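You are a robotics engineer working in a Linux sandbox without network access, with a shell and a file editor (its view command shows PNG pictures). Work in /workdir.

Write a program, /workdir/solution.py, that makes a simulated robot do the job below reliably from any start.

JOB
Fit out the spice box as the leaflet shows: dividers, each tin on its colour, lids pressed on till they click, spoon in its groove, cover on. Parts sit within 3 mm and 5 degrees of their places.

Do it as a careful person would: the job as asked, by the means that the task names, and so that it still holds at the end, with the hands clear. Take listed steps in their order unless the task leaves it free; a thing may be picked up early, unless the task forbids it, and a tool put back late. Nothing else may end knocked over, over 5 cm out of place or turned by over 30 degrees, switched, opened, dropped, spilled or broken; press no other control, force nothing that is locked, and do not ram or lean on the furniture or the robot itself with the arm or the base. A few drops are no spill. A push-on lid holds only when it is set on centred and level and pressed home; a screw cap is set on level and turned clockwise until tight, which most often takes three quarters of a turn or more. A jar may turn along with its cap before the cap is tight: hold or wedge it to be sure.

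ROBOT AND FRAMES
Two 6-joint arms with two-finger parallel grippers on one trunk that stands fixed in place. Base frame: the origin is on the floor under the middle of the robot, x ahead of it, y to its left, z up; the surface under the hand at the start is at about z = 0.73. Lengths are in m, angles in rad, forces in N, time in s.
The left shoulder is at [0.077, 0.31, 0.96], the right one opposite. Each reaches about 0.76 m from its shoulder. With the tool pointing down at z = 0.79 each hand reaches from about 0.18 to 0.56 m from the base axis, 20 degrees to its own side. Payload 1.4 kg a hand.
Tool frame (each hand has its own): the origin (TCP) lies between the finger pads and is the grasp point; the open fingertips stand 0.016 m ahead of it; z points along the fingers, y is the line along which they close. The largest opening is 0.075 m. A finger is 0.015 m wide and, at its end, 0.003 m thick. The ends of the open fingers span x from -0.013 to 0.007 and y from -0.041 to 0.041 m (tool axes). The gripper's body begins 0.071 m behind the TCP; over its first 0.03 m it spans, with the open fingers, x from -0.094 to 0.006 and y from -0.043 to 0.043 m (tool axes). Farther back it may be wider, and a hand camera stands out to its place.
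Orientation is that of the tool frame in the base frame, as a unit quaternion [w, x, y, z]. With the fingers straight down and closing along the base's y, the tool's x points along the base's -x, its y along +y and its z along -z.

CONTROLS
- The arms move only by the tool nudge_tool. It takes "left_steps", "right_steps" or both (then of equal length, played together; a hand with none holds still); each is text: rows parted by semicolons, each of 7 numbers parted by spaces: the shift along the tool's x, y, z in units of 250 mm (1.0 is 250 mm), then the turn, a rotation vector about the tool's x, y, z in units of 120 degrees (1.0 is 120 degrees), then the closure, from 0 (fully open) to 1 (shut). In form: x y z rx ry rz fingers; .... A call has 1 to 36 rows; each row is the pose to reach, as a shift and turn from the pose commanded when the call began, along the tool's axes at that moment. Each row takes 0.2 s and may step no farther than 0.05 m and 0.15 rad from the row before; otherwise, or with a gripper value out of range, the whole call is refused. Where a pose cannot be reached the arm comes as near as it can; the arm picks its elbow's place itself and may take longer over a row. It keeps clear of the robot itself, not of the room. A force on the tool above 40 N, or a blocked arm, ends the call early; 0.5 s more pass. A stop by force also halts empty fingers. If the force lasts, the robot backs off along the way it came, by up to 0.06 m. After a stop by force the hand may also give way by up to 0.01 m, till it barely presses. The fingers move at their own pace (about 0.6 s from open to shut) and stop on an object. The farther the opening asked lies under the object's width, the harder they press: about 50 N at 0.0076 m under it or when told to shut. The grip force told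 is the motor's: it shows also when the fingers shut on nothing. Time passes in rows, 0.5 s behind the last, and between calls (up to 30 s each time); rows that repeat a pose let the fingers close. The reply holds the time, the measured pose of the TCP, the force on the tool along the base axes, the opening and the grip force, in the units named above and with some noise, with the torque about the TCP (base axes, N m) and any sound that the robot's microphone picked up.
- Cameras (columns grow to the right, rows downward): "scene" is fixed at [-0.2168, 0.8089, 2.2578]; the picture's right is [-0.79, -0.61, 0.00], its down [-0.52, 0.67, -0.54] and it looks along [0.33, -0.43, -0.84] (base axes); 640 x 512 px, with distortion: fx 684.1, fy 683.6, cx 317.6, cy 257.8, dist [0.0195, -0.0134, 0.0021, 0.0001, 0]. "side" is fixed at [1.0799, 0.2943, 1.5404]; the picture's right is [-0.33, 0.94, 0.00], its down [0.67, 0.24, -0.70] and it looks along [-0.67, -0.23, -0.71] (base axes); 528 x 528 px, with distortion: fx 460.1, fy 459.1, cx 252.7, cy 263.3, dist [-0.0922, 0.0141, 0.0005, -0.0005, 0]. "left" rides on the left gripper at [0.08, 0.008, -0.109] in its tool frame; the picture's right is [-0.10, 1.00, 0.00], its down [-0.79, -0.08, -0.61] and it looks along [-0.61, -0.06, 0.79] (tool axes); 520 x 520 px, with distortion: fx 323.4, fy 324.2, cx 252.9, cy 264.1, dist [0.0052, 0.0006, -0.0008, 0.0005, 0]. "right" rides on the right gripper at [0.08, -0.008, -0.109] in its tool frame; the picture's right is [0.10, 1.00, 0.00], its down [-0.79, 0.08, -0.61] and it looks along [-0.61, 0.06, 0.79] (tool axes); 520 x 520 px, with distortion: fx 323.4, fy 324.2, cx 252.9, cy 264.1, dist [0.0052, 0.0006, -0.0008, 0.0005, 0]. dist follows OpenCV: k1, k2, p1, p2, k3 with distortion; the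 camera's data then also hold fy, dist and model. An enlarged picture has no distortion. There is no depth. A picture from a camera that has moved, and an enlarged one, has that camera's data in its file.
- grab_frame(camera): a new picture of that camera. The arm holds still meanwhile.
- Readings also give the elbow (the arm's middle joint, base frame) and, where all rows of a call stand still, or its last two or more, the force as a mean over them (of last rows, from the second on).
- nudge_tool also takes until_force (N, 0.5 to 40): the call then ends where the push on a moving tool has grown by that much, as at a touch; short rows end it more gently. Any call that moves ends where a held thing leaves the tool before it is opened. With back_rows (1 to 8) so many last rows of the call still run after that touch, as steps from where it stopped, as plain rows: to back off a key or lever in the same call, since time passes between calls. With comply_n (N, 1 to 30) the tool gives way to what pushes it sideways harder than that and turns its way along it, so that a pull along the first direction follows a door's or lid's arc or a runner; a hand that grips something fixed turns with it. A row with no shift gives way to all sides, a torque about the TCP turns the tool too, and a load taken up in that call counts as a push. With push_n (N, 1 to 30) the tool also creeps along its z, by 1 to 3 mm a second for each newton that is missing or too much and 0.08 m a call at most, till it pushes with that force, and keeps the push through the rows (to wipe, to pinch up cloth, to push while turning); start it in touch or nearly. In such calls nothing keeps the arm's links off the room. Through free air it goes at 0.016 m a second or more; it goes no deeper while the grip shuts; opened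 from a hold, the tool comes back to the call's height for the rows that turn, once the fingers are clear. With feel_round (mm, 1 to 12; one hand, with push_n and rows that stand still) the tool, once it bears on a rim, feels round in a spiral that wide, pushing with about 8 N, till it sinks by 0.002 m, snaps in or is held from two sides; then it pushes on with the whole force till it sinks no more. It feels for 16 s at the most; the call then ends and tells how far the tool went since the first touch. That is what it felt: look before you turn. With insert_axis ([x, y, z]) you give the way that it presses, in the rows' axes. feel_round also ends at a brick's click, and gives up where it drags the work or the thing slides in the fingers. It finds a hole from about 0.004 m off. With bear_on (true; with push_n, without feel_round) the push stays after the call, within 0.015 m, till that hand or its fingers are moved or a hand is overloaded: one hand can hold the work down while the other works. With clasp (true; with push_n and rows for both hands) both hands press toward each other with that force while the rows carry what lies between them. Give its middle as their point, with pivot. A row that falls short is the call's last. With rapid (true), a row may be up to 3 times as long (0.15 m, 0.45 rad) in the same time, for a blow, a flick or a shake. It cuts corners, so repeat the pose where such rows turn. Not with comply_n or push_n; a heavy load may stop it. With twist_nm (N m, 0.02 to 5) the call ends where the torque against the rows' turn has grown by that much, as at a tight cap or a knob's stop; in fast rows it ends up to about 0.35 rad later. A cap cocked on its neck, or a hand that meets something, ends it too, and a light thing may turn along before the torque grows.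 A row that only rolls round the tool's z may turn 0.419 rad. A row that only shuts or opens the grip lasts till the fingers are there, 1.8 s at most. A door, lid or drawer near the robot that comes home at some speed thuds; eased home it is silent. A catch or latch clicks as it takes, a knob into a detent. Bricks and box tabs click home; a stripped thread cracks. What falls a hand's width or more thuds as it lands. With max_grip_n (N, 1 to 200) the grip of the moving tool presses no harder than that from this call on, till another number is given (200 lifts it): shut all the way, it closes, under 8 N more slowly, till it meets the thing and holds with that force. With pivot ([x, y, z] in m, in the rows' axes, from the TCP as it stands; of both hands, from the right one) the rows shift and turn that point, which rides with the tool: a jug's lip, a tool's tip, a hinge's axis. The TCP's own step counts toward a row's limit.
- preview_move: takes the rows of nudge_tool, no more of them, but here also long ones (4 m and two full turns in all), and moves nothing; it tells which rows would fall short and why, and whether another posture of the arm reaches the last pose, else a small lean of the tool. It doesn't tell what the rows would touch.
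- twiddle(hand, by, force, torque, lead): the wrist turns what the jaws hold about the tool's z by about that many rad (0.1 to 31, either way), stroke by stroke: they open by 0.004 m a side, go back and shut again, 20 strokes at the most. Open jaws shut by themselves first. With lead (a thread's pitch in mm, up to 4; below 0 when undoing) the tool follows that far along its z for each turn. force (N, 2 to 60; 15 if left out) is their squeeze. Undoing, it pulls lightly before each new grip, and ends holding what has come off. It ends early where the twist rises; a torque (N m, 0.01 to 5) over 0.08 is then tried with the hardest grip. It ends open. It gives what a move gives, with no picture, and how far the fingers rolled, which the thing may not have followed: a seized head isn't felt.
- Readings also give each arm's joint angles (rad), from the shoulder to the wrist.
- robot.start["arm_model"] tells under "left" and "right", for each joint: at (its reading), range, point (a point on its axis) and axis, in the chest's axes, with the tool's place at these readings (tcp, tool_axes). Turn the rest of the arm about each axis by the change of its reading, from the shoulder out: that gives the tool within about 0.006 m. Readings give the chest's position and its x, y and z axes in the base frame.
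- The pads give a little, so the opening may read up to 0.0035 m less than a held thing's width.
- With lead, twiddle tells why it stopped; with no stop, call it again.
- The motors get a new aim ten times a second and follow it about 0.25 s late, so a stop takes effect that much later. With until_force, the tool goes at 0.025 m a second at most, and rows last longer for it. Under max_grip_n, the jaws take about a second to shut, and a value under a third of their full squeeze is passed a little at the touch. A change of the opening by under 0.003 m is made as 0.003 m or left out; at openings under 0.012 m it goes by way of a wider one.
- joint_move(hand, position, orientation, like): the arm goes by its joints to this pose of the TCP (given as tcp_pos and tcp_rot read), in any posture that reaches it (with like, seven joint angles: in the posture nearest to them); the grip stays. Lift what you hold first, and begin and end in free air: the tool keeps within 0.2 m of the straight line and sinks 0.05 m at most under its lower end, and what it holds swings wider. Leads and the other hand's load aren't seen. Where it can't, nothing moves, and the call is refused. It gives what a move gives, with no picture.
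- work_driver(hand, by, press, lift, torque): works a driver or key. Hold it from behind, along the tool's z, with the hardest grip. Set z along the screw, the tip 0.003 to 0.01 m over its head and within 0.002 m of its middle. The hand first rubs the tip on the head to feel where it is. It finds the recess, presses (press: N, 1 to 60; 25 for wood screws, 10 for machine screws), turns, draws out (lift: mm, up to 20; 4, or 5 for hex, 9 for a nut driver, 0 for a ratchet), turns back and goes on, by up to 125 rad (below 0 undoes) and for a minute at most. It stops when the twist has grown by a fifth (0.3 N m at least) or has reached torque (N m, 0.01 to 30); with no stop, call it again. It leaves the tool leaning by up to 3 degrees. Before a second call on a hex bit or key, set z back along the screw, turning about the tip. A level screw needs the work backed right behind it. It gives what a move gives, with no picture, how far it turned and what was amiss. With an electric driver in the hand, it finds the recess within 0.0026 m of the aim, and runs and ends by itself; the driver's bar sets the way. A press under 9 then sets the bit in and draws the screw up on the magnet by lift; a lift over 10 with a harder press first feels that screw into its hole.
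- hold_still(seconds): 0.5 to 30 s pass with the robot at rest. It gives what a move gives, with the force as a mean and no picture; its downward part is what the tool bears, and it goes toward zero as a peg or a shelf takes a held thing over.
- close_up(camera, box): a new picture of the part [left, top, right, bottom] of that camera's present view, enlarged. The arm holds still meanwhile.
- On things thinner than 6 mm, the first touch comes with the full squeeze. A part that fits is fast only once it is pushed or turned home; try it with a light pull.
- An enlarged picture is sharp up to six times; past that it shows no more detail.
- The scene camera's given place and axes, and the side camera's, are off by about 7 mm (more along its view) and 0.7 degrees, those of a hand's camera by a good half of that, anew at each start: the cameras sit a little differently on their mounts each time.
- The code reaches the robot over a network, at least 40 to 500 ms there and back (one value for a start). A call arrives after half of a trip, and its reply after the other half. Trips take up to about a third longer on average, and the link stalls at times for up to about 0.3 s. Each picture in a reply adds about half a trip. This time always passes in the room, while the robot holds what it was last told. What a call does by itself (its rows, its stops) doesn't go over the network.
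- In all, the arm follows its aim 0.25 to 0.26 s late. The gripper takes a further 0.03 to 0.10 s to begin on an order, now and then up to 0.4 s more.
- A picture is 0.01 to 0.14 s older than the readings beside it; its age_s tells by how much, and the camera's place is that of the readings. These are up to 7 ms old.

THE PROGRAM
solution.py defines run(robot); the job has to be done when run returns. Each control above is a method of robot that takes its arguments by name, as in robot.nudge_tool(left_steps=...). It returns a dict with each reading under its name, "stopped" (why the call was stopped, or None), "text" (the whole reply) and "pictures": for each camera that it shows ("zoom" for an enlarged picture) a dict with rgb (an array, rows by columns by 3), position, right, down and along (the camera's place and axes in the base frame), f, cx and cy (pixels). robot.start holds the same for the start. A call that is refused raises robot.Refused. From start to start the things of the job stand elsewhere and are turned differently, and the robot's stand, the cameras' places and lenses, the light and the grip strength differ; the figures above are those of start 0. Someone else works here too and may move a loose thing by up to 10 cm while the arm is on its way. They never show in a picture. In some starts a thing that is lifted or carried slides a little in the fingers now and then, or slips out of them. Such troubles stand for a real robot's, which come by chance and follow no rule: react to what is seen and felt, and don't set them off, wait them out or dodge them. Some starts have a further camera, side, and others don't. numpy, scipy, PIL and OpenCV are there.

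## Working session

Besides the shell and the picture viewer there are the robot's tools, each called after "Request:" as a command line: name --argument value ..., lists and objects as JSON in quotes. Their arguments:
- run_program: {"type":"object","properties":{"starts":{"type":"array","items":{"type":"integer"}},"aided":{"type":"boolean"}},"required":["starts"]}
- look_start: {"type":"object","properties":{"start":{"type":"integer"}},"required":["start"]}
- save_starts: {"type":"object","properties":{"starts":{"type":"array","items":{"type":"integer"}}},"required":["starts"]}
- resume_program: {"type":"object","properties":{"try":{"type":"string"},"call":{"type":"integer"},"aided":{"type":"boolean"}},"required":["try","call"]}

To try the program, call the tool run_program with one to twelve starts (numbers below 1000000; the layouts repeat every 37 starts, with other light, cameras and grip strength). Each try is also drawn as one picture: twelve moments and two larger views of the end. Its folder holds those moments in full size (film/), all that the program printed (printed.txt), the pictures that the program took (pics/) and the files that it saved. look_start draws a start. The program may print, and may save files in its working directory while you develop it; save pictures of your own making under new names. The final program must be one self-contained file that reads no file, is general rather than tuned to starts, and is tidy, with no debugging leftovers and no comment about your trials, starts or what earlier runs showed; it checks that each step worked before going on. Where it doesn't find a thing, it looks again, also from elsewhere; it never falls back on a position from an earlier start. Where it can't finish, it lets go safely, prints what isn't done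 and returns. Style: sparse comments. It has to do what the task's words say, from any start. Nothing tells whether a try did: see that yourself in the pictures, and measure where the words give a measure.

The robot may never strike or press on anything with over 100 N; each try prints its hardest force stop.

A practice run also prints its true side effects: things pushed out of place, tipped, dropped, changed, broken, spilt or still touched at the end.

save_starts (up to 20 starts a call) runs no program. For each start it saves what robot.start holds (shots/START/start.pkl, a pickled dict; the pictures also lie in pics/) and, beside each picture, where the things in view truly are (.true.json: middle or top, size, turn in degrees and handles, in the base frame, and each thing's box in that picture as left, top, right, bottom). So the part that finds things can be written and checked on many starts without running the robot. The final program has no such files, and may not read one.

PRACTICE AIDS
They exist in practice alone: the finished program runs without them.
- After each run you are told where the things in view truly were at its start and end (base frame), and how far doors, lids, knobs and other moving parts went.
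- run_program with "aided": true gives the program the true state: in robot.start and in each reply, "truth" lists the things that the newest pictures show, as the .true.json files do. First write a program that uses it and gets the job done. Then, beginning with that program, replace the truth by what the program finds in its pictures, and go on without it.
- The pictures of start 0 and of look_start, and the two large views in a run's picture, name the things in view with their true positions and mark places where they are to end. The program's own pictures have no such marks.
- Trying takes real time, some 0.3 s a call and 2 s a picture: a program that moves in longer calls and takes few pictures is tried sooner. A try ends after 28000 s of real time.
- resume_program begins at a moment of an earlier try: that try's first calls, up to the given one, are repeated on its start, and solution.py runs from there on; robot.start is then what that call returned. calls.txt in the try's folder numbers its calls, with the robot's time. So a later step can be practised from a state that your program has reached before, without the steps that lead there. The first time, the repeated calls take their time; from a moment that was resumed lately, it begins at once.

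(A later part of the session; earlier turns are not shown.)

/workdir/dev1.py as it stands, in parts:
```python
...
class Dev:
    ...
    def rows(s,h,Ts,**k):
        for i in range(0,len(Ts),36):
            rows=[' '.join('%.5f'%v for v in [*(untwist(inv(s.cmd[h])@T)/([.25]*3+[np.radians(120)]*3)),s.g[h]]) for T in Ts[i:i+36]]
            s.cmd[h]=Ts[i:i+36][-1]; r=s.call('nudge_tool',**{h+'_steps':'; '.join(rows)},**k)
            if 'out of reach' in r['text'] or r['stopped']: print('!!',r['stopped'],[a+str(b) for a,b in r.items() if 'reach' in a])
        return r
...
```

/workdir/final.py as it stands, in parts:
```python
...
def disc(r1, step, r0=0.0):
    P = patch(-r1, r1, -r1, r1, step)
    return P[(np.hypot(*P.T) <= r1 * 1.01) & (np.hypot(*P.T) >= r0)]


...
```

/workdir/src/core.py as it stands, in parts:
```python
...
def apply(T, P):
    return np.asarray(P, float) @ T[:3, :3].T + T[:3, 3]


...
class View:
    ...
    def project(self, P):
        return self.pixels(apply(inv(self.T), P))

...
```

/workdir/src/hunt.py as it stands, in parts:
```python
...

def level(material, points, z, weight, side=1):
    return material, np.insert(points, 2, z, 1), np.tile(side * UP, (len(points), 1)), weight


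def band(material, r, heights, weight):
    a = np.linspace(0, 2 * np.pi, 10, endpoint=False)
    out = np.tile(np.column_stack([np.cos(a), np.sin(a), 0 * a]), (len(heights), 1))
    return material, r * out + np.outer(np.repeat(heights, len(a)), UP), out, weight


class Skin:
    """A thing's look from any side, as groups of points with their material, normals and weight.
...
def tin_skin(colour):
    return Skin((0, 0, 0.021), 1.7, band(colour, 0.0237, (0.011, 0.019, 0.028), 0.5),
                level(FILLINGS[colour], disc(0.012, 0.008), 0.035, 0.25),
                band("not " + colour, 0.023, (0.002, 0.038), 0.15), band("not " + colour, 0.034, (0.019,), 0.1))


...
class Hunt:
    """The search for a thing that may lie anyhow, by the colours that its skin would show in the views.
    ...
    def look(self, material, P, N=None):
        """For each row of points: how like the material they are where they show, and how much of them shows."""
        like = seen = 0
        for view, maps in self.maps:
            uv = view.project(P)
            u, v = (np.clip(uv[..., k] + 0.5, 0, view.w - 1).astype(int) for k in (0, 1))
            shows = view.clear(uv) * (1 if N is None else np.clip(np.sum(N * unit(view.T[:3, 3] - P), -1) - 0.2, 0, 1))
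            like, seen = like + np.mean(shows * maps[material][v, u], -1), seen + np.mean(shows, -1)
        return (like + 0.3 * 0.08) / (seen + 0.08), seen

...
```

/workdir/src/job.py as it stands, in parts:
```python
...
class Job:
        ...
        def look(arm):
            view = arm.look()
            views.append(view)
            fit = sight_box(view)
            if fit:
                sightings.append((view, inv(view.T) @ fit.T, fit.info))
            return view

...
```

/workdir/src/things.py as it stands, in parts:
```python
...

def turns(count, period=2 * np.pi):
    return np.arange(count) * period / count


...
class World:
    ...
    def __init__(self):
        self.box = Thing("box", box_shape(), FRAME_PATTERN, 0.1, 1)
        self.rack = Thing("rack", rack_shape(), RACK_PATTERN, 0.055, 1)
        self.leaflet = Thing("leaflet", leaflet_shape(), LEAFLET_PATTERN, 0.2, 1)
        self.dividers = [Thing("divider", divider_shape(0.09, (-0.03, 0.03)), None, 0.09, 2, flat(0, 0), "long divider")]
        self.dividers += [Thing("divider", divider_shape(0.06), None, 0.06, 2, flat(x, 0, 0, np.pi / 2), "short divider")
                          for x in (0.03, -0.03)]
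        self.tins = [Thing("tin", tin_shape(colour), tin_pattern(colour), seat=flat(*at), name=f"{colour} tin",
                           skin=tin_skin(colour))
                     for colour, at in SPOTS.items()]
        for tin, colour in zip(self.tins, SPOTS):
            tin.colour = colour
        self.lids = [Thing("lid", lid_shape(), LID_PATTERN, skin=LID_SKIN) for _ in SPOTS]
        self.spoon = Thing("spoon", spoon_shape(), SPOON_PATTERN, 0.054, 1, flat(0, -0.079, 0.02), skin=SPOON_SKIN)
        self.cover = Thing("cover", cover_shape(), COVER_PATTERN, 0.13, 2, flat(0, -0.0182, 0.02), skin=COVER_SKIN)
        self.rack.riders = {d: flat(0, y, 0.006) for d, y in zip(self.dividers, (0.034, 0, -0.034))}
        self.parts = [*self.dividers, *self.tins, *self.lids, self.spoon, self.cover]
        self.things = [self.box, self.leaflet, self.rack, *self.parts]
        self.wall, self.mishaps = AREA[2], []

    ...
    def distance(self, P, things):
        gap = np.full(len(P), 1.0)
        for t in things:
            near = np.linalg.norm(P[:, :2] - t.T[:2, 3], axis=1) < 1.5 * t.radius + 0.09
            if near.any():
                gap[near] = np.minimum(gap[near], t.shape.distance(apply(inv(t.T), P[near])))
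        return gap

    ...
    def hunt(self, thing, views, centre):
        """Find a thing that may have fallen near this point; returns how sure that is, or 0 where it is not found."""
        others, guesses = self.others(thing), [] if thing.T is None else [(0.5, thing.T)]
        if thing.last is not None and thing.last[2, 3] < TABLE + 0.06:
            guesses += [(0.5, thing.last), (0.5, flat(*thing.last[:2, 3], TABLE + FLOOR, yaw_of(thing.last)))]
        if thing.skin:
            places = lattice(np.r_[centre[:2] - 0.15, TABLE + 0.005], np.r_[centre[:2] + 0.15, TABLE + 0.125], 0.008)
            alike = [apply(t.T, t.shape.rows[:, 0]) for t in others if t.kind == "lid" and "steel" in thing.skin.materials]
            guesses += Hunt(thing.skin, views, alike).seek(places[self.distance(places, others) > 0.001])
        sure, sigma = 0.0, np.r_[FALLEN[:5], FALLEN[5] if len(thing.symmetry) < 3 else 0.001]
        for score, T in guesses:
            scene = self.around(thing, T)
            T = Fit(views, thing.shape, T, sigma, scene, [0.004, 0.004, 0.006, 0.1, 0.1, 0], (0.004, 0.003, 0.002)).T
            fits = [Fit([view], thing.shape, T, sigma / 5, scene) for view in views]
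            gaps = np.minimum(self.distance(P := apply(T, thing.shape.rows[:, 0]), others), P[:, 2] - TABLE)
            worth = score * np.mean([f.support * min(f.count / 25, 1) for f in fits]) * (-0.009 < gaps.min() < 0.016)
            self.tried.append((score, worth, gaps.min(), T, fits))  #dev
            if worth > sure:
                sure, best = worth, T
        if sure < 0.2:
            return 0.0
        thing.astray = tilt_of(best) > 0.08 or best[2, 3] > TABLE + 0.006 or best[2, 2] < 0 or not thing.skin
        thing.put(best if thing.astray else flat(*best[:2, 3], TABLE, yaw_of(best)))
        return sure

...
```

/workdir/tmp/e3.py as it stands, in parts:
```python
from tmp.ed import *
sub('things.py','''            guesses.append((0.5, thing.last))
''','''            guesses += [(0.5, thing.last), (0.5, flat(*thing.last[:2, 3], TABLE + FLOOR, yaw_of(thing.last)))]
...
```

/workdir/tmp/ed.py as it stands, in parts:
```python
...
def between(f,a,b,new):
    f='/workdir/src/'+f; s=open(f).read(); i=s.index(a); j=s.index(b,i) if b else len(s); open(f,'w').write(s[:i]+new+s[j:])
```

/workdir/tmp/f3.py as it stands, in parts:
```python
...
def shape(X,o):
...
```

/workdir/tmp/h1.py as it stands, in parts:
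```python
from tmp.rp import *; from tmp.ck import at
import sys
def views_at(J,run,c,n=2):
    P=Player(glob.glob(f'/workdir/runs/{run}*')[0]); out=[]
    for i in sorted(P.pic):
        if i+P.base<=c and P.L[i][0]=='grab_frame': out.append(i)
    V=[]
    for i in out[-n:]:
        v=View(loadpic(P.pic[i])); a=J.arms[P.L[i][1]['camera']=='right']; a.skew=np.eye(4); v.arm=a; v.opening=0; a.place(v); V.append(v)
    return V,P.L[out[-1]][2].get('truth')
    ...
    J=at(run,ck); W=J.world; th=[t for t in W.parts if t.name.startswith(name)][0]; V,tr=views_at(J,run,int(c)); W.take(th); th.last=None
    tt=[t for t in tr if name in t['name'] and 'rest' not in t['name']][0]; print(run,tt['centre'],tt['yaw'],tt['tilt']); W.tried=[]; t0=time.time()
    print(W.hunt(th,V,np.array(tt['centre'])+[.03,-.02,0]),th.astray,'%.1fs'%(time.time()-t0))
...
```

```bash
cd /workdir; sed -i "s/tt=\[t for t in tr if name in t\['name'\] and 'rest' not in t\['name'\]\]\[0\]/tt=[t for t in tr if NAMES.get(name,name) in t['name']][0]/; s/^import sys$/import sys\nNAMES=dict(red='cinnamon',yellow='ginger',green='cardamom',blue='fennel',black='pepper',purple='cloves')/" tmp/h1.py; ./py tmp/h1.py 044_start45,t5,blue,301 044_start45,t5,blue,310 044_start65,t4,green,243 044_start62,l14,spoon,611 044_start65,l14,spoon,729 044_start13,t8,spoon,710
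```

```text
044_start45 [0.38, 0.226, 0.754] -130.0 7
0.3372026957606429 True 3.6s
   guess 0.62 0.26 gap -5 [507.4  61.5 750.5] tilt 87 yaw 83 0.55/21 0.51/18
   guess 0.61 0.30 gap -5 [535.1  59.2 759.4] tilt 48 yaw -139 0.50/23 0.52/25
   guess 0.59 0.15 gap -2 [493.9  67.6 764. ] tilt 95 yaw 86 0.43/22 0.24/12
   guess 0.58 0.00 gap -11 [520.4  57.6 745.7] tilt 55 yaw -91 0.33/10 0.39/11
   guess 0.58 0.34 gap 13 [367.8 225.1 758.5] tilt 6 yaw -125 0.63/66 0.57/23
   guess 0.58 0.33 gap -2 [525.   52.8 764.7] tilt 47 yaw -61 0.63/39 0.50/30
044_start45 [0.38, 0.226, 0.754] -130.0 7
0.0 False 3.4s
   guess 0.56 0.01 gap -7 [525.5  54.3 748.7] tilt 44 yaw 153 0.13/6 0.00/0
   guess 0.56 0.16 gap -3 [529.4  57.8 763.1] tilt 48 yaw 100 0.57/32 0.00/0
   guess 0.54 0.12 gap -5 [504.2  69.7 759.1] tilt 66 yaw 55 0.47/23 0.00/0
   guess 0.54 0.05 gap -6 [525.   61.7 751.2] tilt 59 yaw 21 0.33/13 0.00/0
   guess 0.54 0.07 gap -8 [515.2  63.2 747.8] tilt 78 yaw 27 0.48/14 0.00/0
   guess 0.54 0.04 gap -5 [524.2  54.8 758.2] tilt 33 yaw -143 0.18/20 0.00/0
044_start65 [0.325, -0.087, 0.751] -75.0 0
0.3983382496403368 False 3.5s
   guess 0.61 0.39 gap -6 [322.2 -88.9 747.9] tilt 1 yaw -49 0.65/71 0.62/69
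   guess 0.60 0.40 gap -5 [321.8 -89.3 749.1] tilt 1 yaw 20 0.66/73 0.65/74
   guess 0.59 0.37 gap -5 [321.1 -89.6 751. ] tilt 1 yaw 158 0.59/72 0.66/82
   guess 0.58 0.21 gap 3 [312.5 -93.8 768.9] tilt 7 yaw -176 0.26/32 0.48/59
   guess 0.56 0.00 gap -11 [323.3 -90.  745.8] tilt 33 yaw -107 0.34/35 0.37/37
   guess 0.56 0.18 gap 2 [321.2 -96.4 760.9] tilt 23 yaw 152 0.30/37 0.34/40
044_start62 [0.289, 0.137, 0.763] -86.0 0
0.9845854448556597 True 2.6s
   guess 0.99 0.96 gap -1 [289.2 136.2 763.7] tilt 9 yaw -87 1.00/88 0.93/90
   guess 0.99 0.98 gap -1 [289.5 136.3 763.2] tilt 6 yaw -86 0.99/89 1.00/97
   guess 0.99 0.96 gap -1 [289.1 136.5 764.6] tilt 3 yaw -87 0.95/95 0.99/105
   guess 0.99 0.87 gap -1 [289.4 136.3 763.6] tilt 25 yaw -87 0.91/78 0.87/85
   guess 0.98 0.70 gap 1 [289.6 135.4 761.3] tilt 36 yaw -89 0.76/70 0.66/74
   guess 0.98 0.85 gap 0 [290.2 134.8 758.3] tilt 19 yaw -88 0.89/81 0.85/89
044_start65 [0.297, 0.152, 0.763] -86.0 0
0.9751083973038427 True 3.0s
   guess 0.98 0.98 gap 4 [297.  148.7 764.2] tilt 5 yaw -87 1.00/126 0.98/124
   guess 0.98 0.93 gap 4 [296.6 150.8 766.3] tilt 10 yaw -87 1.00/126 0.89/112
   guess 0.98 0.93 gap 6 [296.4 151.  767. ] tilt 7 yaw -87 1.00/126 0.89/112
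   guess 0.97 0.92 gap 6 [296.7 150.7 766.6] tilt 6 yaw -87 1.00/126 0.89/112
   guess 0.97 0.92 gap 6 [296.4 150.9 767.4] tilt 6 yaw -87 1.00/126 0.89/112
   guess 0.97 0.91 gap 7 [296.4 151.  766.8] tilt 6 yaw -87 1.00/126 0.89/112
044_start13 [0.323, 0.246, 0.739] 111.0 8
0.8968565687769396 True 2.5s
   guess 0.94 0.78 gap -0 [327.6 247.1 740.7] tilt 22 yaw 110 0.81/102 0.87/109
   guess 0.93 0.80 gap 3 [327.5 246.9 741. ] tilt 13 yaw 110 0.87/109 0.86/108
   guess 0.93 0.90 gap 12 [326.8 247.2 743.9] tilt 7 yaw 111 0.96/121 0.97/122
   guess 0.93 0.83 gap 9 [326.6 247.7 745.5] tilt 22 yaw 110 0.91/115 0.87/110
   guess 0.92 0.89 gap 12 [326.8 246.8 744.4] tilt 6 yaw 111 0.96/121 0.98/123
   guess 0.88 0.86 gap 15 [326.5 246.9 745.2] tilt 2 yaw 112 0.98/123 0.98/124
```

```bash
cd /workdir; cat > tmp/h2.py <<'E'
from tmp.h1 import *
ims=[]
for run,ck,name,c,p in [('044_start45','t5','blue',301,(.368,.225,.737)),('044_start45','t5','blue',310,(.368,.225,.737)),('044_start65','t4','green',243,(.322,-.089,.728))]:
    J=at(run,ck); W=J.world; th=[t for t in W.parts if t.name.startswith(name)][0]; V,tr=views_at(J,run,int(c)); H=Hunt(th.skin,V,[])
    print([(m,np.round(H.look(m,(P+p)[None],N[None]),2).ravel().tolist()) for m,P,N,w in th.skin.groups])
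    for v,maps in H.maps:
        u=np.clip(v.project(np.add(p,[0,0,.02])).astype(int),60,459); cut=lambda a:cv2.resize(a[u[1]-60:u[1]+60,u[0]-60:u[0]+60],(240,240))
        ims.append(np.vstack([cut(v.rgb[:,:,::-1]*np.where(v.blocked,.6,1)[...,None]),cut(np.dstack([maps[name],maps[FILLINGS[name]],0*maps[name]])*255)]))
cv2.imwrite('/workdir/tmp/o.png',np.hstack(ims).astype(np.uint8))
E
./py tmp/h2.py
```

```text
[('blue', [0.36, 0.01]), ('seeds', [0.93, 0.71]), ('not blue', [0.44, 0.02]), ('not blue', [0.37, 0.01])]
[('blue', [0.3, 0.0]), ('seeds', [0.95, 1.51]), ('not blue', [0.31, 0.0]), ('not blue', [0.3, 0.0])]
[('green', [0.41, 0.07]), ('seeds', [0.96, 1.4]), ('not green', [0.61, 0.07]), ('not green', [0.58, 0.05])]
```

View /workdir/tmp/o.png

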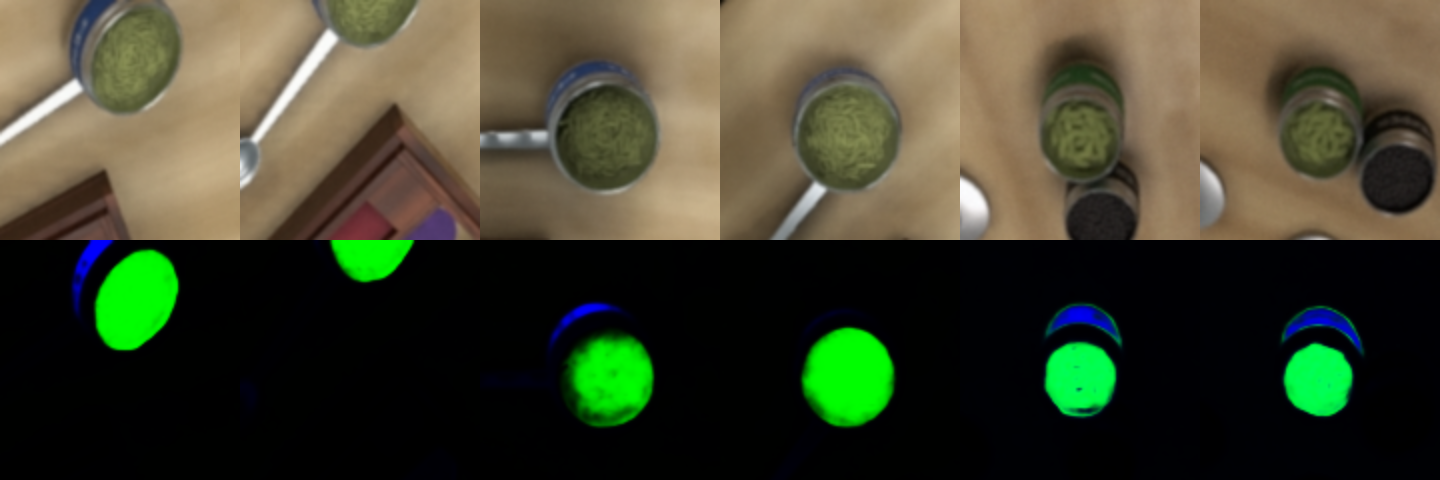

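```bash
cd /workdir; cat > tmp/e4.py <<'E'
from tmp.ed import *
between('hunt.py','''    return Skin((0, 0, 0.021)''','''LID_SKIN''','''    filling = FILLINGS[colour]
    return Skin((0, 0, 0.021), 1.7, band(colour, 0.0237, (0.011, 0.019, 0.028), 0.4),
                band("not " + colour, 0.023, (0.002, 0.038), 0.15), band("not " + colour, 0.034, (0.019,), 0.1),
                level(filling, disc(0.016, 0.008), 0.037, 0.3), level("not " + filling, disc(0.024, 0.008, 0.022), 0.041, 0.15))


''')
between('hunt.py','''        return (like + 0.3 * 0.08)''','''    def turns''','''        return like / (seen + 0.001), seen

    def scores(self, hearts, R):
        total, weights, possible = -0.1, 0.1, True
        for material, P, N, weight in self.skin.groups:
            P = hearts[:, None] + (P - self.skin.heart) @ R.transpose(0, 2, 1)
            like, seen = self.look(material, P, N @ R.transpose(0, 2, 1))
            weight = weight * seen / (seen + 0.1)
            total, weights = total + weight * np.log(like + 0.03), weights + weight
            if material in self.skin.materials:
                possible &= P[..., 2].min(1) > TABLE - 0.008
        return np.exp(total / weights) * possible

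''')
sub('hunt.py','def level(material, points, z, weight, side=1):','def level(material, points, z, weight):')
sub('hunt.py','side * UP','UP')
sub('things.py','''            guesses += Hunt(''','''            if thing.kind == "tin" and self.box.T is not None:
                alike.append(apply(self.box.T @ thing.seat, np.insert(disc(0.023, 0.004), 2, 0, 1)))
            guesses += Hunt(''')
sub('things.py','''            gaps = np.minimum(self.distance(P := apply(T, thing.shape.rows[:, 0]), others), P[:, 2] - TABLE)
''','''            P = apply(T, np.vstack([thing.shape.rows[:, 0], thing.shape.rows[:, 0].mean(0) * [[0], [1]]]))
            gaps = np.minimum(self.distance(P, others), P[:, 2] - TABLE)
''')
E
./py tmp/e4.py; ./py tmp/h1.py 044_start45,t5,blue,301 044_start45,t5,blue,310 044_start65,t4,green,243 044_start62,l14,spoon,611 | cut -c1-110
```

```text
044_start45 [0.38, 0.226, 0.754] -130.0 7
0.4925650971476542 True 2.9s
   guess 0.86 0.49 gap 8 [367.1 225.4 759.4] tilt 4 yaw 69 0.62/66 0.57/23
   guess 0.85 0.00 gap 31 [354.8 228.4 781.2] tilt 10 yaw -119 0.31/30 0.38/16
   guess 0.85 0.49 gap 6 [368.5 225.2 757.3] tilt 6 yaw 70 0.63/66 0.57/23
   guess 0.84 0.00 gap 37 [350.1 224.  787.7] tilt 12 yaw -136 0.38/38 0.19/8
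   guess 0.84 0.38 gap -1 [378.  227.2 751.7] tilt 26 yaw 77 0.41/37 0.55/22
   guess 0.84 0.35 gap 9 [372.5 227.8 760.2] tilt 22 yaw 92 0.48/39 0.49/19
044_start45 [0.38, 0.226, 0.754] -130.0 7
0.600817584870281 True 2.3s
   guess 0.81 0.60 gap 3 [371.6 224.3 754. ] tilt 4 yaw -31 0.73/83 0.74/81
   guess 0.81 0.37 gap 9 [377.8 224.9 761.1] tilt 26 yaw -116 0.48/47 0.44/46
   guess 0.81 0.60 gap 3 [372.1 224.3 754. ] tilt 9 yaw -37 0.75/85 0.74/71
   guess 0.81 0.57 gap 7 [370.7 224.7 757.8] tilt 7 yaw 111 0.74/84 0.67/66
   guess 0.79 0.00 gap 21 [370.3 227.3 771.2] tilt 11 yaw 154 0.28/32 0.30/29
   guess 0.78 0.21 gap -4 [560.5 185.9 804.6] tilt 55 yaw 177 0.40/16 0.28/31
044_start65 [0.325, -0.087, 0.751] -75.0 0
0.253232452230256 True 2.3s
   guess 0.84 0.00 gap -11 [325.7 -85.9 748.9] tilt 20 yaw 34 0.39/38 0.34/36
   guess 0.84 0.00 gap -10 [324.7 -86.9 752.3] tilt 21 yaw -160 0.38/40 0.45/45
   guess 0.82 0.25 gap -6 [316.5 -89.  767.9] tilt 19 yaw -131 0.21/23 0.43/43
   guess 0.75 0.25 gap 16 [ 318.1 -102.8  789. ] tilt 28 yaw 97 0.56/54 0.15/18
044_start62 [0.289, 0.137, 0.763] -86.0 0
0.9231052128800029 True 2.4s
   guess 0.93 0.90 gap -1 [289.2 136.2 763.7] tilt 9 yaw -87 1.00/88 0.93/90
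   guess 0.93 0.92 gap -1 [289.5 136.2 763. ] tilt 6 yaw -86 0.98/87 1.00/97
   guess 0.93 0.92 gap -1 [289.2 136.4 764.3] tilt 2 yaw -86 0.99/99 1.00/106
   guess 0.92 0.92 gap -1 [289.4 136.4 763.6] tilt 3 yaw -86 1.00/98 0.99/105
   guess 0.92 0.66 gap 2 [289.6 135.4 761.5] tilt 35 yaw -89 0.73/67 0.70/77
   guess 0.92 0.80 gap 0 [290.2 134.8 758.3] tilt 19 yaw -88 0.89/81 0.85/89
```

```bash
cd /workdir; cat > tmp/e5.py <<'E'
from tmp.ed import *
sub('hunt.py','return np.exp(total / weights) * possible','return np.exp(total / weights - 0.06 * np.linalg.norm(R[:, :2, 2], axis=1)) * possible')
between('things.py','''            P = apply(T, np.vstack([thing''','''            if worth > sure''','''            P = apply(T, thing.shape.rows[:, 0])
            gaps = np.minimum(self.distance(P, others), P[:, 2] - TABLE)
            rests = P[:, 2].min() > TABLE - 0.009 and gaps.min() < 0.016 and np.median(gaps) > 0.001 - 0.004 * thing.fast
            worth = score * np.mean([f.support * min(f.count / 25, 1) for f in fits]) * rests
            self.tried.append((score, worth, gaps.min(), T, fits))  #dev
''')
sub('things.py','np.median(gaps) > 0.001 - 0.004 * thing.fast','self.distance(P.mean(0)[None], others)[0] > -0.004')
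E
./py tmp/e5.py; ./py tmp/h1.py 044_start45,t5,blue,310 044_start65,t4,green,243 | cut -c1-110
```

```text
044_start45 [0.38, 0.226, 0.754] -130.0 7
0.6256158987120682 True 3.5s
   guess 0.80 0.52 gap 10 [370.3 226.1 756.1] tilt 1 yaw 112 0.63/73 0.65/75
   guess 0.80 0.63 gap 9 [371.2 224.7 755. ] tilt 7 yaw 59 0.79/90 0.77/78
   guess 0.78 0.36 gap 9 [377.4 225.3 760.8] tilt 24 yaw 126 0.47/45 0.46/46
   guess 0.78 0.00 gap 25 [368.9 228.4 770.9] tilt 7 yaw 154 0.26/30 0.36/37
   guess 0.75 0.00 gap 21 [367.6 227.3 767. ] tilt 0 yaw -90 0.42/47 0.43/49
   guess 0.74 0.19 gap -3 [565.3 182.  786.5] tilt 33 yaw 85 0.29/16 0.33/37
044_start65 [0.325, -0.087, 0.751] -75.0 0
0.49973916055336215 False 3.0s
   guess 0.83 0.42 gap -6 [324.  -89.  749.5] tilt 4 yaw -69 0.56/62 0.46/51
   guess 0.80 0.50 gap -6 [322.3 -88.8 747.8] tilt 1 yaw -79 0.63/69 0.61/69
   guess 0.79 0.29 gap -5 [318.1 -90.7 765.5] tilt 18 yaw -136 0.26/31 0.46/44
   guess 0.74 0.19 gap 10 [ 318.1 -104.1  783.3] tilt 17 yaw 88 0.35/40 0.20/21
```

Request:
run_program --starts '[0,1,3,6,7,10,12,14,15]' --aided true

```text
start 0: the program ran to its end; ended at 438 s after 197 calls; force stops 0; side effects: none; picture: runs/045_start0/film.png
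truly, at the start (base frame, m): spice box middle [0.515, 0.132, 0.749], turned -97.0 degrees; long divider middle [0.387, 0.411, 0.749], turned -75.0 degrees; short divider middle [0.355, 0.402, 0.749], turned -75.0 degrees; short divider middle [0.322, 0.393, 0.749], turned -75.0 degrees; cardamom tin middle [0.441, -0.033, 0.751], turned -157.0 degrees; ginger tin middle [0.277, -0.081, 0.751], turned -19.0 degrees; cinnamon tin middle [0.477, -0.176, 0.751], turned -102.0 degrees; cloves tin middle [0.352, -0.193, 0.751], turned 137.0 degrees; pepper tin middle [0.421, -0.284, 0.751], turned -115.0 degrees; fennel tin middle [0.362, -0.037, 0.751], turned 23.0 degrees; steel spice spoon middle [0.339, 0.245, 0.733], turned 124.0 degrees; spice box cover middle [0.528, 0.37, 0.768], turned -88.0 degrees; tin lid middle [0.555, -0.028, 0.742], turned 154.0 degrees; tin lid middle [0.39, -0.114, 0.742], turned -167.0 degrees; tin lid middle [0.335, -0.327, 0.742], turned -169.0 degrees; tin lid middle [0.687, -0.237, 0.742], turned -78.0 degrees
truly, at the end (base frame, m): spice box middle [0.515, 0.132, 0.749], turned -97.0 degrees; long divider middle [0.533, 0.13, 0.753], turned -97.0 degrees; short divider middle [0.529, 0.1, 0.753], turned 173.0 degrees; short divider middle [0.536, 0.16, 0.753], turned 173.0 degrees; cardamom tin middle [0.449, -0.025, 0.751], turned -168.0 degrees; ginger tin middle [0.277, -0.081, 0.751], turned -19.0 degrees; cinnamon tin middle [0.556, 0.067, 0.761], turned -18.0 degrees; cloves tin middle [0.352, -0.193, 0.751], turned 137.0 degrees; pepper tin middle [0.421, -0.284, 0.751], turned -115.0 degrees; fennel tin middle [0.359, -0.036, 0.751], turned 23.0 degrees; steel spice spoon middle [0.339, 0.245, 0.733], turned 124.0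 degrees; spice box cover middle [0.528, 0.37, 0.768], turned -88.0 degrees; tin lid middle [0.555, -0.028, 0.742], turned 154.0 degrees; tin lid middle [0.39, -0.115, 0.742], turned -167.0 degrees; tin lid middle [0.335, -0.327, 0.742], turned -169.0 degrees; tin lid middle [0.687, -0.237, 0.742], turned -78.0 degrees
S@41 d0@76 d1@109 d2@139   File "/workdir/devkit.py", line 62, in <lambda>
    job.Job.after=lambda s,t: t.done and checkpoint(s,t.kind[0]+str(s.world.parts.index(t)))
                                         ~~~~~~~~~~^^^^^^^^^^^^^^^^^^^^^^^^^^^^^^^^^^^^^^^^^
  File "/workdir/devkit.py", line 29, in checkpoint
    pickle.dump((job,n,name),open(f'/workdir/ck/{key(last)}.pkl','wb')); job.link.robot=R; job.link.last=last
    ~~~~~~~~~~~^^^^^^^^^^^^^^^^^^^^^^^^^^^^^^^^^^^^^^^^^^^^^^^^^^^^^^^^
AttributeError: Can't get local object 'Fit.__init__.<locals>.<lambda>'

start 1: the program ran to its end; ended at 467 s after 198 calls; force stops 0; side effects: none; picture: runs/045_start1/film.png
truly, at the start (base frame, m): spice box middle [0.448, 0.074, 0.749], turned -177.0 degrees; long divider middle [0.336, 0.344, 0.749], turned -87.0 degrees; short divider middle [0.302, 0.342, 0.749], turned -87.0 degrees; short divider middle [0.268, 0.34, 0.749], turned -87.0 degrees; cardamom tin middle [0.376, -0.207, 0.751], turned -11.0 degrees; ginger tin middle [0.472, -0.19, 0.751], turned 28.0 degrees; cinnamon tin middle [0.281, -0.232, 0.751], turned -40.0 degrees; cloves tin middle [0.364, -0.342, 0.751], turned -94.0 degrees; pepper tin middle [0.29, -0.15, 0.751], turned -70.0 degrees; fennel tin middle [0.368, -0.069, 0.751], turned -44.0 degrees; steel spice spoon middle [0.293, 0.036, 0.744], turned -90.0 degrees; spice box cover middle [0.465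, 0.409, 0.768], turned -92.0 degrees; tin lid middle [0.462, -0.07, 0.742], turned -87.0 degrees; tin lid middle [0.266, -0.371, 0.742], turned -5.0 degrees; tin lid middle [0.457, -0.362, 0.742], turned -34.0 degrees; tin lid middle [0.534, -0.099, 0.742], turned -85.0 degrees
truly, at the end (base frame, m): spice box middle [0.448, 0.074, 0.749], turned -177.0 degrees; long divider middle [0.449, 0.056, 0.753], turned -177.0 degrees; short divider middle [0.419, 0.054, 0.753], turned 93.0 degrees; short divider middle [0.479, 0.058, 0.753], turned 93.0 degrees; cardamom tin middle [0.376, -0.207, 0.751], turned -11.0 degrees; ginger tin middle [0.472, -0.19, 0.751], turned 28.0 degrees; cinnamon tin middle [0.34, -0.134, 0.754], turned -26.0 degrees; cloves tin middle [0.364, -0.342, 0.751], turned -94.0 degrees; pepper tin middle [0.269, -0.175, 0.751], turned -92.0 degrees; fennel tin middle [0.382, -0.053, 0.751], turned -36.0 degrees; steel spice spoon middle [0.293, 0.036, 0.744], turned -90.0 degrees; spice box cover middle [0.465, 0.409, 0.768], turned -92.0 degrees; tin lid middle [0.462, -0.07, 0.742], turned -87.0 degrees; tin lid middle [0.266, -0.371, 0.742], turned -5.0 degrees; tin lid middle [0.457, -0.362, 0.742], turned -34.0 degrees; tin lid middle [0.534, -0.099, 0.742], turned -85.0 degrees
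S@41 d0@74 d1@105 d2@134 STOPPED the red tin could not be put in its place
left: ['yellow tin', 'green tin', 'blue tin', 'black tin', 'purple tin', 'lid', 'lid', 'lid', 'lid', 'lid', 'lid', 'spoon', 'cover']

start 3: the program ran to its end; ended at 463 s after 201 calls; force stops 0; side effects: none; picture: runs/045_start3/film.png
truly, at the start (base frame, m): spice box middle [0.477, 0.09, 0.749], turned -90.0 degrees; long divider middle [0.389, 0.352, 0.749], turned -81.0 degrees; short divider middle [0.356, 0.347, 0.749], turned -81.0 degrees; short divider middle [0.322, 0.342, 0.749], turned -81.0 degrees; cardamom tin middle [0.448, -0.384, 0.751], turned -5.0 degrees; ginger tin middle [0.326, -0.01, 0.751], turned -125.0 degrees; cinnamon tin middle [0.435, -0.19, 0.751], turned 177.0 degrees; cloves tin middle [0.312, -0.254, 0.751], turned -123.0 degrees; pepper tin middle [0.381, -0.107, 0.751], turned -37.0 degrees; fennel tin middle [0.463, -0.259, 0.751], turned 92.0 degrees; steel spice spoon middle [0.486, -0.057, 0.733], turned 163.0 degrees; spice box cover middle [0.551, 0.431, 0.768], turned -178.0 degrees; tin lid middle [0.338, -0.38, 0.742], turned -9.0 degrees; tin lid middle [0.54, -0.2, 0.742], turned -116.0 degrees; tin lid middle [0.532, -0.352, 0.742], turned -12.0 degrees; tin lid middle [0.599, -0.091, 0.742], turned -86.0 degrees
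truly, at the end (base frame, m): spice box middle [0.477, 0.09, 0.749], turned -90.0 degrees; long divider middle [0.495, 0.09, 0.753], turned 90.0 degrees; short divider middle [0.495, 0.06, 0.753], turned 180.0 degrees; short divider middle [0.496, 0.12, 0.753], turned 180.0 degrees; cardamom tin middle [0.448, -0.384, 0.751], turned -5.0 degrees; ginger tin middle [0.326, -0.01, 0.751], turned -125.0 degrees; cinnamon tin middle [0.56, -0.151, 0.754], turned 102.0 degrees; cloves tin middle [0.312, -0.254, 0.751], turned -123.0 degrees; pepper tin middle [0.381, -0.107, 0.751], turned -37.0 degrees; fennel tin middle [0.463, -0.259, 0.751], turned 92.0 degrees; steel spice spoon middle [0.485, -0.057, 0.733], turned 163.0 degrees; spice box cover middle [0.551, 0.431, 0.768], turned -178.0 degrees; tin lid middle [0.338, -0.38, 0.742], turned -9.0 degrees; tin lid middle [0.54, -0.2, 0.742], turned -116.0 degrees; tin lid middle [0.532, -0.352, 0.742], turned -12.0 degrees; tin lid middle [0.6, -0.091, 0.742], turned -85.0 degrees
S@41 d0@71 d1@103 d2@133 STOPPED the red tin could not be put in its place
left: ['yellow tin', 'green tin', 'blue tin', 'black tin', 'purple tin', 'lid', 'lid', 'lid', 'lid', 'lid', 'lid', 'spoon', 'cover']

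start 6: the program ran to its end; ended at 897 s after 377 calls; force stops 0; side effects: none; picture: runs/045_start6/film.png
truly, at the start (base frame, m): spice box middle [0.473, 0.098, 0.749], turned -102.0 degrees; long divider middle [0.333, 0.312, 0.749], turned -97.0 degrees; short divider middle [0.299, 0.315, 0.749], turned -97.0 degrees; short divider middle [0.266, 0.319, 0.749], turned -97.0 degrees; cardamom tin middle [0.362, -0.156, 0.751], turned -65.0 degrees; ginger tin middle [0.275, -0.072, 0.751], turned 45.0 degrees; cinnamon tin middle [0.275, -0.234, 0.751], turned -77.0 degrees; cloves tin middle [0.354, -0.376, 0.751], turned 160.0 degrees; pepper tin middle [0.267, -0.352, 0.751], turned 65.0 degrees; fennel tin middle [0.369, -0.067, 0.751], turned -11.0 degrees; steel spice spoon middle [0.276, 0.129, 0.74], turned -103.0 degrees; spice box cover middle [0.482, 0.386, 0.768], turned 83.0 degrees; tin lid middle [0.45, -0.085, 0.742], turned -90.0 degrees; tin lid middle [0.566, -0.153, 0.742], turned -91.0 degrees; tin lid middle [0.355, -0.277, 0.742], turned 117.0 degrees; tin lid middle [0.533, -0.069, 0.742], turned -52.0 degrees
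truly, at the end (base frame, m): spice box middle [0.473, 0.097, 0.749], turned -102.0 degrees; long divider middle [0.491, 0.093, 0.753], turned -101.0 degrees; short divider middle [0.486, 0.064, 0.753], turned 169.0 degrees; short divider middle [0.497, 0.123, 0.753], turned 168.0 degrees; cardamom tin middle [0.534, 0.147, 0.761], turned -62.0 degrees; ginger tin middle [0.521, 0.087, 0.761], turned 48.0 degrees; cinnamon tin middle [0.508, 0.03, 0.761], turned -118.0 degrees; cloves tin middle [0.354, -0.376, 0.751], turned 160.0 degrees; pepper tin middle [0.267, -0.352, 0.751], turned 65.0 degrees; fennel tin middle [0.45, 0.04, 0.761], turned 93.0 degrees; steel spice spoon middle [0.276, 0.129, 0.74], turned -103.0 degrees; spice box cover middle [0.482, 0.386, 0.768], turned 83.0 degrees; tin lid middle [0.45, -0.085, 0.742], turned -90.0 degrees; tin lid middle [0.566, -0.153, 0.742], turned -91.0 degrees; tin lid middle [0.355, -0.277, 0.742], turned 117.0 degrees; tin lid middle [0.533, -0.069, 0.742], turned -52.0 degrees
S@41 d0@73 d1@103 d2@133 t3@165 t4@194 t5@233   File "/workdir/devkit.py", line 62, in <lambda>
    job.Job.after=lambda s,t: t.done and checkpoint(s,t.kind[0]+str(s.world.parts.index(t)))
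                                         ~~~~~~~~~~^^^^^^^^^^^^^^^^^^^^^^^^^^^^^^^^^^^^^^^^^
  File "/workdir/devkit.py", line 29, in checkpoint
    pickle.dump((job,n,name),open(f'/workdir/ck/{key(last)}.pkl','wb')); job.link.robot=R; job.link.last=last
    ~~~~~~~~~~~^^^^^^^^^^^^^^^^^^^^^^^^^^^^^^^^^^^^^^^^^^^^^^^^^^^^^^^^
AttributeError: Can't get local object 'Fit.__init__.<locals>.<lambda>'

start 7: the program ran to its end; ended at 627 s after 235 calls; force stops 0; side effects: none; picture: runs/045_start7/film.png
truly, at the start (base frame, m): spice box middle [0.422, 0.081, 0.749], turned -91.0 degrees; long divider middle [0.326, 0.34, 0.749], turned -93.0 degrees; short divider middle [0.292, 0.342, 0.749], turned -93.0 degrees; short divider middle [0.258, 0.343, 0.749], turned -93.0 degrees; cardamom tin middle [0.544, -0.075, 0.751], turned 96.0 degrees; ginger tin middle [0.283, -0.016, 0.751], turned -25.0 degrees; cinnamon tin middle [0.271, -0.231, 0.751], turned 18.0 degrees; cloves tin middle [0.346, -0.348, 0.751], turned 19.0 degrees; pepper tin middle [0.295, -0.106, 0.751], turned 71.0 degrees; fennel tin middle [0.465, -0.106, 0.751], turned 73.0 degrees; steel spice spoon middle [0.271, 0.18, 0.739], turned -91.0 degrees; spice box cover middle [0.479, 0.325, 0.768], turned -84.0 degrees; tin lid middle [0.555, -0.004, 0.742], turned -2.0 degrees; tin lid middle [0.345, -0.219, 0.742], turned -91.0 degrees; tin lid middle [0.548, -0.154, 0.742], turned -28.0 degrees; tin lid middle [0.65, -0.269, 0.742], turned -67.0 degrees
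truly, at the end (base frame, m): spice box middle [0.422, 0.081, 0.749], turned -91.0 degrees; long divider middle [0.44, 0.08, 0.753], turned 89.0 degrees; short divider middle [0.439, 0.05, 0.753], turned 179.0 degrees; short divider middle [0.44, 0.111, 0.753], turned 179.0 degrees; cardamom tin middle [0.544, -0.075, 0.751], turned 96.0 degrees; ginger tin middle [0.41, 0.077, 0.764], turned -1.0 degrees; cinnamon tin middle [0.471, 0.016, 0.761], turned 3.0 degrees; cloves tin middle [0.346, -0.348, 0.751], turned 19.0 degrees; pepper tin middle [0.295, -0.106, 0.751], turned 71.0 degrees; fennel tin middle [0.465, -0.106, 0.751], turned 73.0 degrees; steel spice spoon middle [0.271, 0.18, 0.739], turned -91.0 degrees; spice box cover middle [0.479, 0.325, 0.768], turned -84.0 degrees; tin lid middle [0.555, -0.004, 0.742], turned -2.0 degrees; tin lid middle [0.345, -0.219, 0.742], turned -91.0 degrees; tin lid middle [0.548, -0.154, 0.742], turned -28.0 degrees; tin lid middle [0.65, -0.269, 0.742], turned -67.0 degrees
S@41 d0@82 d1@113 d2@142 t3@172 STOPPED the yellow tin could not be put in its place
left: ['green tin', 'blue tin', 'black tin', 'purple tin', 'lid', 'lid', 'lid', 'lid', 'lid', 'lid', 'spoon', 'cover']

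start 10: the program ran to its end; ended at 675 s after 303 calls; force stops 0; side effects: none; picture: runs/045_start10/film.png
truly, at the start (base frame, m): spice box middle [0.456, 0.161, 0.749], turned -90.0 degrees; long divider middle [0.377, 0.395, 0.749], turned -95.0 degrees; short divider middle [0.343, 0.398, 0.749], turned -95.0 degrees; short divider middle [0.309, 0.401, 0.749], turned -95.0 degrees; cardamom tin middle [0.331, -0.12, 0.751], turned -104.0 degrees; ginger tin middle [0.613, -0.029, 0.751], turned 88.0 degrees; cinnamon tin middle [0.33, -0.236, 0.751], turned -170.0 degrees; cloves tin middle [0.575, -0.109, 0.751], turned 17.0 degrees; pepper tin middle [0.375, -0.02, 0.751], turned -75.0 degrees; fennel tin middle [0.319, 0.268, 0.751], turned 7.0 degrees; steel spice spoon middle [0.328, 0.104, 0.742], turned -101.0 degrees; spice box cover middle [0.521, 0.435, 0.768], turned -95.0 degrees; tin lid middle [0.544, -0.017, 0.742], turned -83.0 degrees; tin lid middle [0.422, -0.156, 0.742], turned -81.0 degrees; tin lid middle [0.493, -0.263, 0.742], turned -44.0 degrees; tin lid middle [0.607, 0.232, 0.742], turned -168.0 degrees
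truly, at the end (base frame, m): spice box middle [0.456, 0.161, 0.749], turned -90.0 degrees; long divider middle [0.475, 0.161, 0.753], turned 91.0 degrees; short divider middle [0.475, 0.131, 0.753], turned -180.0 degrees; short divider middle [0.474, 0.191, 0.753], turned -180.0 degrees; cardamom tin middle [0.504, 0.222, 0.761], turned 1.0 degrees; ginger tin middle [0.505, 0.162, 0.761], turned 163.0 degrees; cinnamon tin middle [0.506, 0.101, 0.761], turned -140.0 degrees; cloves tin middle [0.575, -0.109, 0.751], turned 17.0 degrees; pepper tin middle [0.375, -0.02, 0.751], turned -75.0 degrees; fennel tin middle [0.446, 0.1, 0.761], turned -19.0 degrees; steel spice spoon middle [0.328, 0.104, 0.742], turned -101.0 degrees; spice box cover middle [0.521, 0.435, 0.768], turned -95.0 degrees; tin lid middle [0.544, -0.017, 0.742], turned -83.0 degrees; tin lid middle [0.422, -0.156, 0.742], turned -81.0 degrees; tin lid middle [0.493, -0.263, 0.742], turned -44.0 degrees; tin lid middle [0.607, 0.232, 0.742], turned -168.0 degrees
S@41 d0@74 d1@109 d2@147 t3@187 t4@225 t5@265   File "/workdir/devkit.py", line 62, in <lambda>
    job.Job.after=lambda s,t: t.done and checkpoint(s,t.kind[0]+str(s.world.parts.index(t)))
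                                         ~~~~~~~~~~^^^^^^^^^^^^^^^^^^^^^^^^^^^^^^^^^^^^^^^^^
  File "/workdir/devkit.py", line 29, in checkpoint
    pickle.dump((job,n,name),open(f'/workdir/ck/{key(last)}.pkl','wb')); job.link.robot=R; job.link.last=last
    ~~~~~~~~~~~^^^^^^^^^^^^^^^^^^^^^^^^^^^^^^^^^^^^^^^^^^^^^^^^^^^^^^^^
AttributeError: Can't get local object 'Fit.__init__.<locals>.<lambda>'

start 12: the program ran to its end; ended at 565 s after 210 calls; force stops 0; side effects: none; picture: runs/045_start12/film.png
truly, at the start (base frame, m): spice box middle [0.423, 0.184, 0.749], turned -173.0 degrees; long divider middle [0.32, 0.418, 0.749], turned -99.0 degrees; short divider middle [0.286, 0.423, 0.749], turned -99.0 degrees; short divider middle [0.252, 0.428, 0.749], turned -99.0 degrees; cardamom tin middle [0.29, -0.125, 0.751], turned -85.0 degrees; ginger tin middle [0.312, 0.032, 0.751], turned 149.0 degrees; cinnamon tin middle [0.213, -0.226, 0.751], turned 172.0 degrees; cloves tin middle [0.309, -0.205, 0.751], turned 27.0 degrees; pepper tin middle [0.477, -0.04, 0.751], turned -110.0 degrees; fennel tin middle [0.363, -0.343, 0.751], turned 114.0 degrees; steel spice spoon middle [0.204, 0.093, 0.733], turned -72.0 degrees; spice box cover middle [0.482, 0.477, 0.768], turned -8.0 degrees; tin lid middle [0.312, -0.053, 0.742], turned -88.0 degrees; tin lid middle [0.43, -0.122, 0.742], turned -102.0 degrees; tin lid middle [0.471, -0.237, 0.742], turned 115.0 degrees; tin lid middle [0.563, -0.142, 0.742], turned -73.0 degrees
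truly, at the end (base frame, m): spice box middle [0.423, 0.184, 0.749], turned -173.0 degrees; long divider middle [0.425, 0.166, 0.753], turned -173.0 degrees; short divider middle [0.395, 0.163, 0.753], turned 97.0 degrees; short divider middle [0.455, 0.17, 0.753], turned 97.0 degrees; cardamom tin middle [0.29, -0.125, 0.751], turned -85.0 degrees; ginger tin middle [0.308, 0.035, 0.751], turned 145.0 degrees; cinnamon tin middle [0.349, -0.022, 0.754], turned -156.0 degrees; cloves tin middle [0.309, -0.205, 0.751], turned 27.0 degrees; pepper tin middle [0.477, -0.04, 0.751], turned -110.0 degrees; fennel tin middle [0.363, -0.343, 0.751], turned 114.0 degrees; steel spice spoon middle [0.204, 0.093, 0.733], turned -72.0 degrees; spice box cover middle [0.482, 0.477, 0.768], turned -8.0 degrees; tin lid middle [0.312, -0.053, 0.742], turned -88.0 degrees; tin lid middle [0.43, -0.122, 0.742], turned -102.0 degrees; tin lid middle [0.471, -0.237, 0.742], turned 115.0 degrees; tin lid middle [0.563, -0.142, 0.742], turned -73.0 degrees
S@41 d0@74 d1@112 d2@144 STOPPED the red tin could not be put in its place
left: ['yellow tin', 'green tin', 'blue tin', 'black tin', 'purple tin', 'lid', 'lid', 'lid', 'lid', 'lid', 'lid', 'spoon', 'cover']

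start 14: the program ran to its end; ended at 507 s after 210 calls; force stops 0; side effects: none; picture: runs/045_start14/film.png
truly, at the start (base frame, m): spice box middle [0.51, 0.151, 0.749], turned -96.0 degrees; long divider middle [0.404, 0.414, 0.749], turned -111.0 degrees; short divider middle [0.372, 0.426, 0.749], turned -111.0 degrees; short divider middle [0.341, 0.438, 0.749], turned -111.0 degrees; cardamom tin middle [0.607, -0.191, 0.751], turned -129.0 degrees; ginger tin middle [0.355, -0.009, 0.751], turned 64.0 degrees; cinnamon tin middle [0.444, -0.348, 0.751], turned 75.0 degrees; cloves tin middle [0.317, -0.229, 0.751], turned 75.0 degrees; pepper tin middle [0.296, -0.098, 0.751], turned -87.0 degrees; fennel tin middle [0.409, -0.103, 0.751], turned -109.0 degrees; steel spice spoon middle [0.323, 0.211, 0.733], turned -112.0 degrees; spice box cover middle [0.637, 0.468, 0.768], turned 87.0 degrees; tin lid middle [0.466, -0.011, 0.742], turned -107.0 degrees; tin lid middle [0.483, -0.11, 0.742], turned -95.0 degrees; tin lid middle [0.451, -0.268, 0.742], turned 93.0 degrees; tin lid middle [0.553, -0.031, 0.742], turned 108.0 degrees
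truly, at the end (base frame, m): spice box middle [0.51, 0.151, 0.749], turned -96.0 degrees; long divider middle [0.528, 0.149, 0.753], turned -96.0 degrees; short divider middle [0.525, 0.119, 0.753], turned 174.0 degrees; short divider middle [0.531, 0.179, 0.753], turned 174.0 degrees; cardamom tin middle [0.607, -0.191, 0.751], turned -129.0 degrees; ginger tin middle [0.355, -0.009, 0.751], turned 64.0 degrees; cinnamon tin middle [0.424, 0.01, 0.753], turned -5.0 degrees; cloves tin middle [0.317, -0.229, 0.751], turned 75.0 degrees; pepper tin middle [0.296, -0.098, 0.751], turned -87.0 degrees; fennel tin middle [0.409, -0.103, 0.751], turned -109.0 degrees; steel spice spoon middle [0.323, 0.211, 0.733], turned -112.0 degrees; spice box cover middle [0.637, 0.468, 0.768], turned 87.0 degrees; tin lid middle [0.466, -0.011, 0.742], turned -107.0 degrees; tin lid middle [0.483, -0.11, 0.742], turned -95.0 degrees; tin lid middle [0.451, -0.268, 0.742], turned 93.0 degrees; tin lid middle [0.553, -0.031, 0.742], turned 108.0 degrees
S@41 d0@71 d1@109 d2@138 STOPPED the red tin could not be put in its place
left: ['yellow tin', 'green tin', 'blue tin', 'black tin', 'purple tin', 'lid', 'lid', 'lid', 'lid', 'lid', 'lid', 'spoon', 'cover']

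start 15: the program ran to its end; ended at 435 s after 210 calls; force stops 0; side effects: none; picture: runs/045_start15/film.png
truly, at the start (base frame, m): spice box middle [0.474, 0.153, 0.749], turned -86.0 degrees; long divider middle [0.344, 0.375, 0.749], turned -90.0 degrees; short divider middle [0.31, 0.375, 0.749], turned -90.0 degrees; short divider middle [0.276, 0.375, 0.749], turned -90.0 degrees; cardamom tin middle [0.483, -0.182, 0.751], turned -91.0 degrees; ginger tin middle [0.274, -0.327, 0.751], turned 157.0 degrees; cinnamon tin middle [0.283, 0.043, 0.751], turned -16.0 degrees; cloves tin middle [0.468, -0.263, 0.751], turned 56.0 degrees; pepper tin middle [0.273, -0.15, 0.751], turned -147.0 degrees; fennel tin middle [0.264, -0.033, 0.751], turned -160.0 degrees; steel spice spoon middle [0.246, 0.369, 0.733], turned 89.0 degrees; spice box cover middle [0.471, 0.405, 0.768], turned 85.0 degrees; tin lid middle [0.356, -0.017, 0.742], turned 80.0 degrees; tin lid middle [0.466, -0.004, 0.742], turned 68.0 degrees; tin lid middle [0.571, -0.147, 0.742], turned -108.0 degrees; tin lid middle [0.471, -0.081, 0.742], turned 93.0 degrees
truly, at the end (base frame, m): spice box middle [0.474, 0.153, 0.749], turned -86.0 degrees; long divider middle [0.492, 0.155, 0.753], turned 94.0 degrees; short divider middle [0.494, 0.124, 0.753], turned -176.0 degrees; short divider middle [0.49, 0.185, 0.753], turned -176.0 degrees; cardamom tin middle [0.483, -0.182, 0.751], turned -91.0 degrees; ginger tin middle [0.522, 0.157, 0.761], turned -88.0 degrees; cinnamon tin middle [0.527, 0.096, 0.761], turned 3.0 degrees; cloves tin middle [0.468, -0.263, 0.751], turned 56.0 degrees; pepper tin middle [0.273, -0.15, 0.751], turned -147.0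 degrees; fennel tin middle [0.264, -0.033, 0.751], turned -160.0 degrees; steel spice spoon middle [0.246, 0.369, 0.733], turned 89.0 degrees; spice box cover middle [0.471, 0.405, 0.768], turned 85.0 degrees; tin lid middle [0.356, -0.017, 0.742], turned 80.0 degrees; tin lid middle [0.466, -0.004, 0.742], turned 68.0 degrees; tin lid middle [0.571, -0.147, 0.742], turned -108.0 degrees; tin lid middle [0.471, -0.081, 0.742], turned 93.0 degrees
S@41 d0@68 d1@107 d2@140 t3@171   File "/workdir/devkit.py", line 62, in <lambda>
    job.Job.after=lambda s,t: t.done and checkpoint(s,t.kind[0]+str(s.world.parts.index(t)))
                                         ~~~~~~~~~~^^^^^^^^^^^^^^^^^^^^^^^^^^^^^^^^^^^^^^^^^
  File "/workdir/devkit.py", line 29, in checkpoint
    pickle.dump((job,n,name),open(f'/workdir/ck/{key(last)}.pkl','wb')); job.link.robot=R; job.link.last=last
    ~~~~~~~~~~~^^^^^^^^^^^^^^^^^^^^^^^^^^^^^^^^^^^^^^^^^^^^^^^^^^^^^^^^
AttributeError: Can't get local object 'Fit.__init__.<locals>.<lambda>'
```

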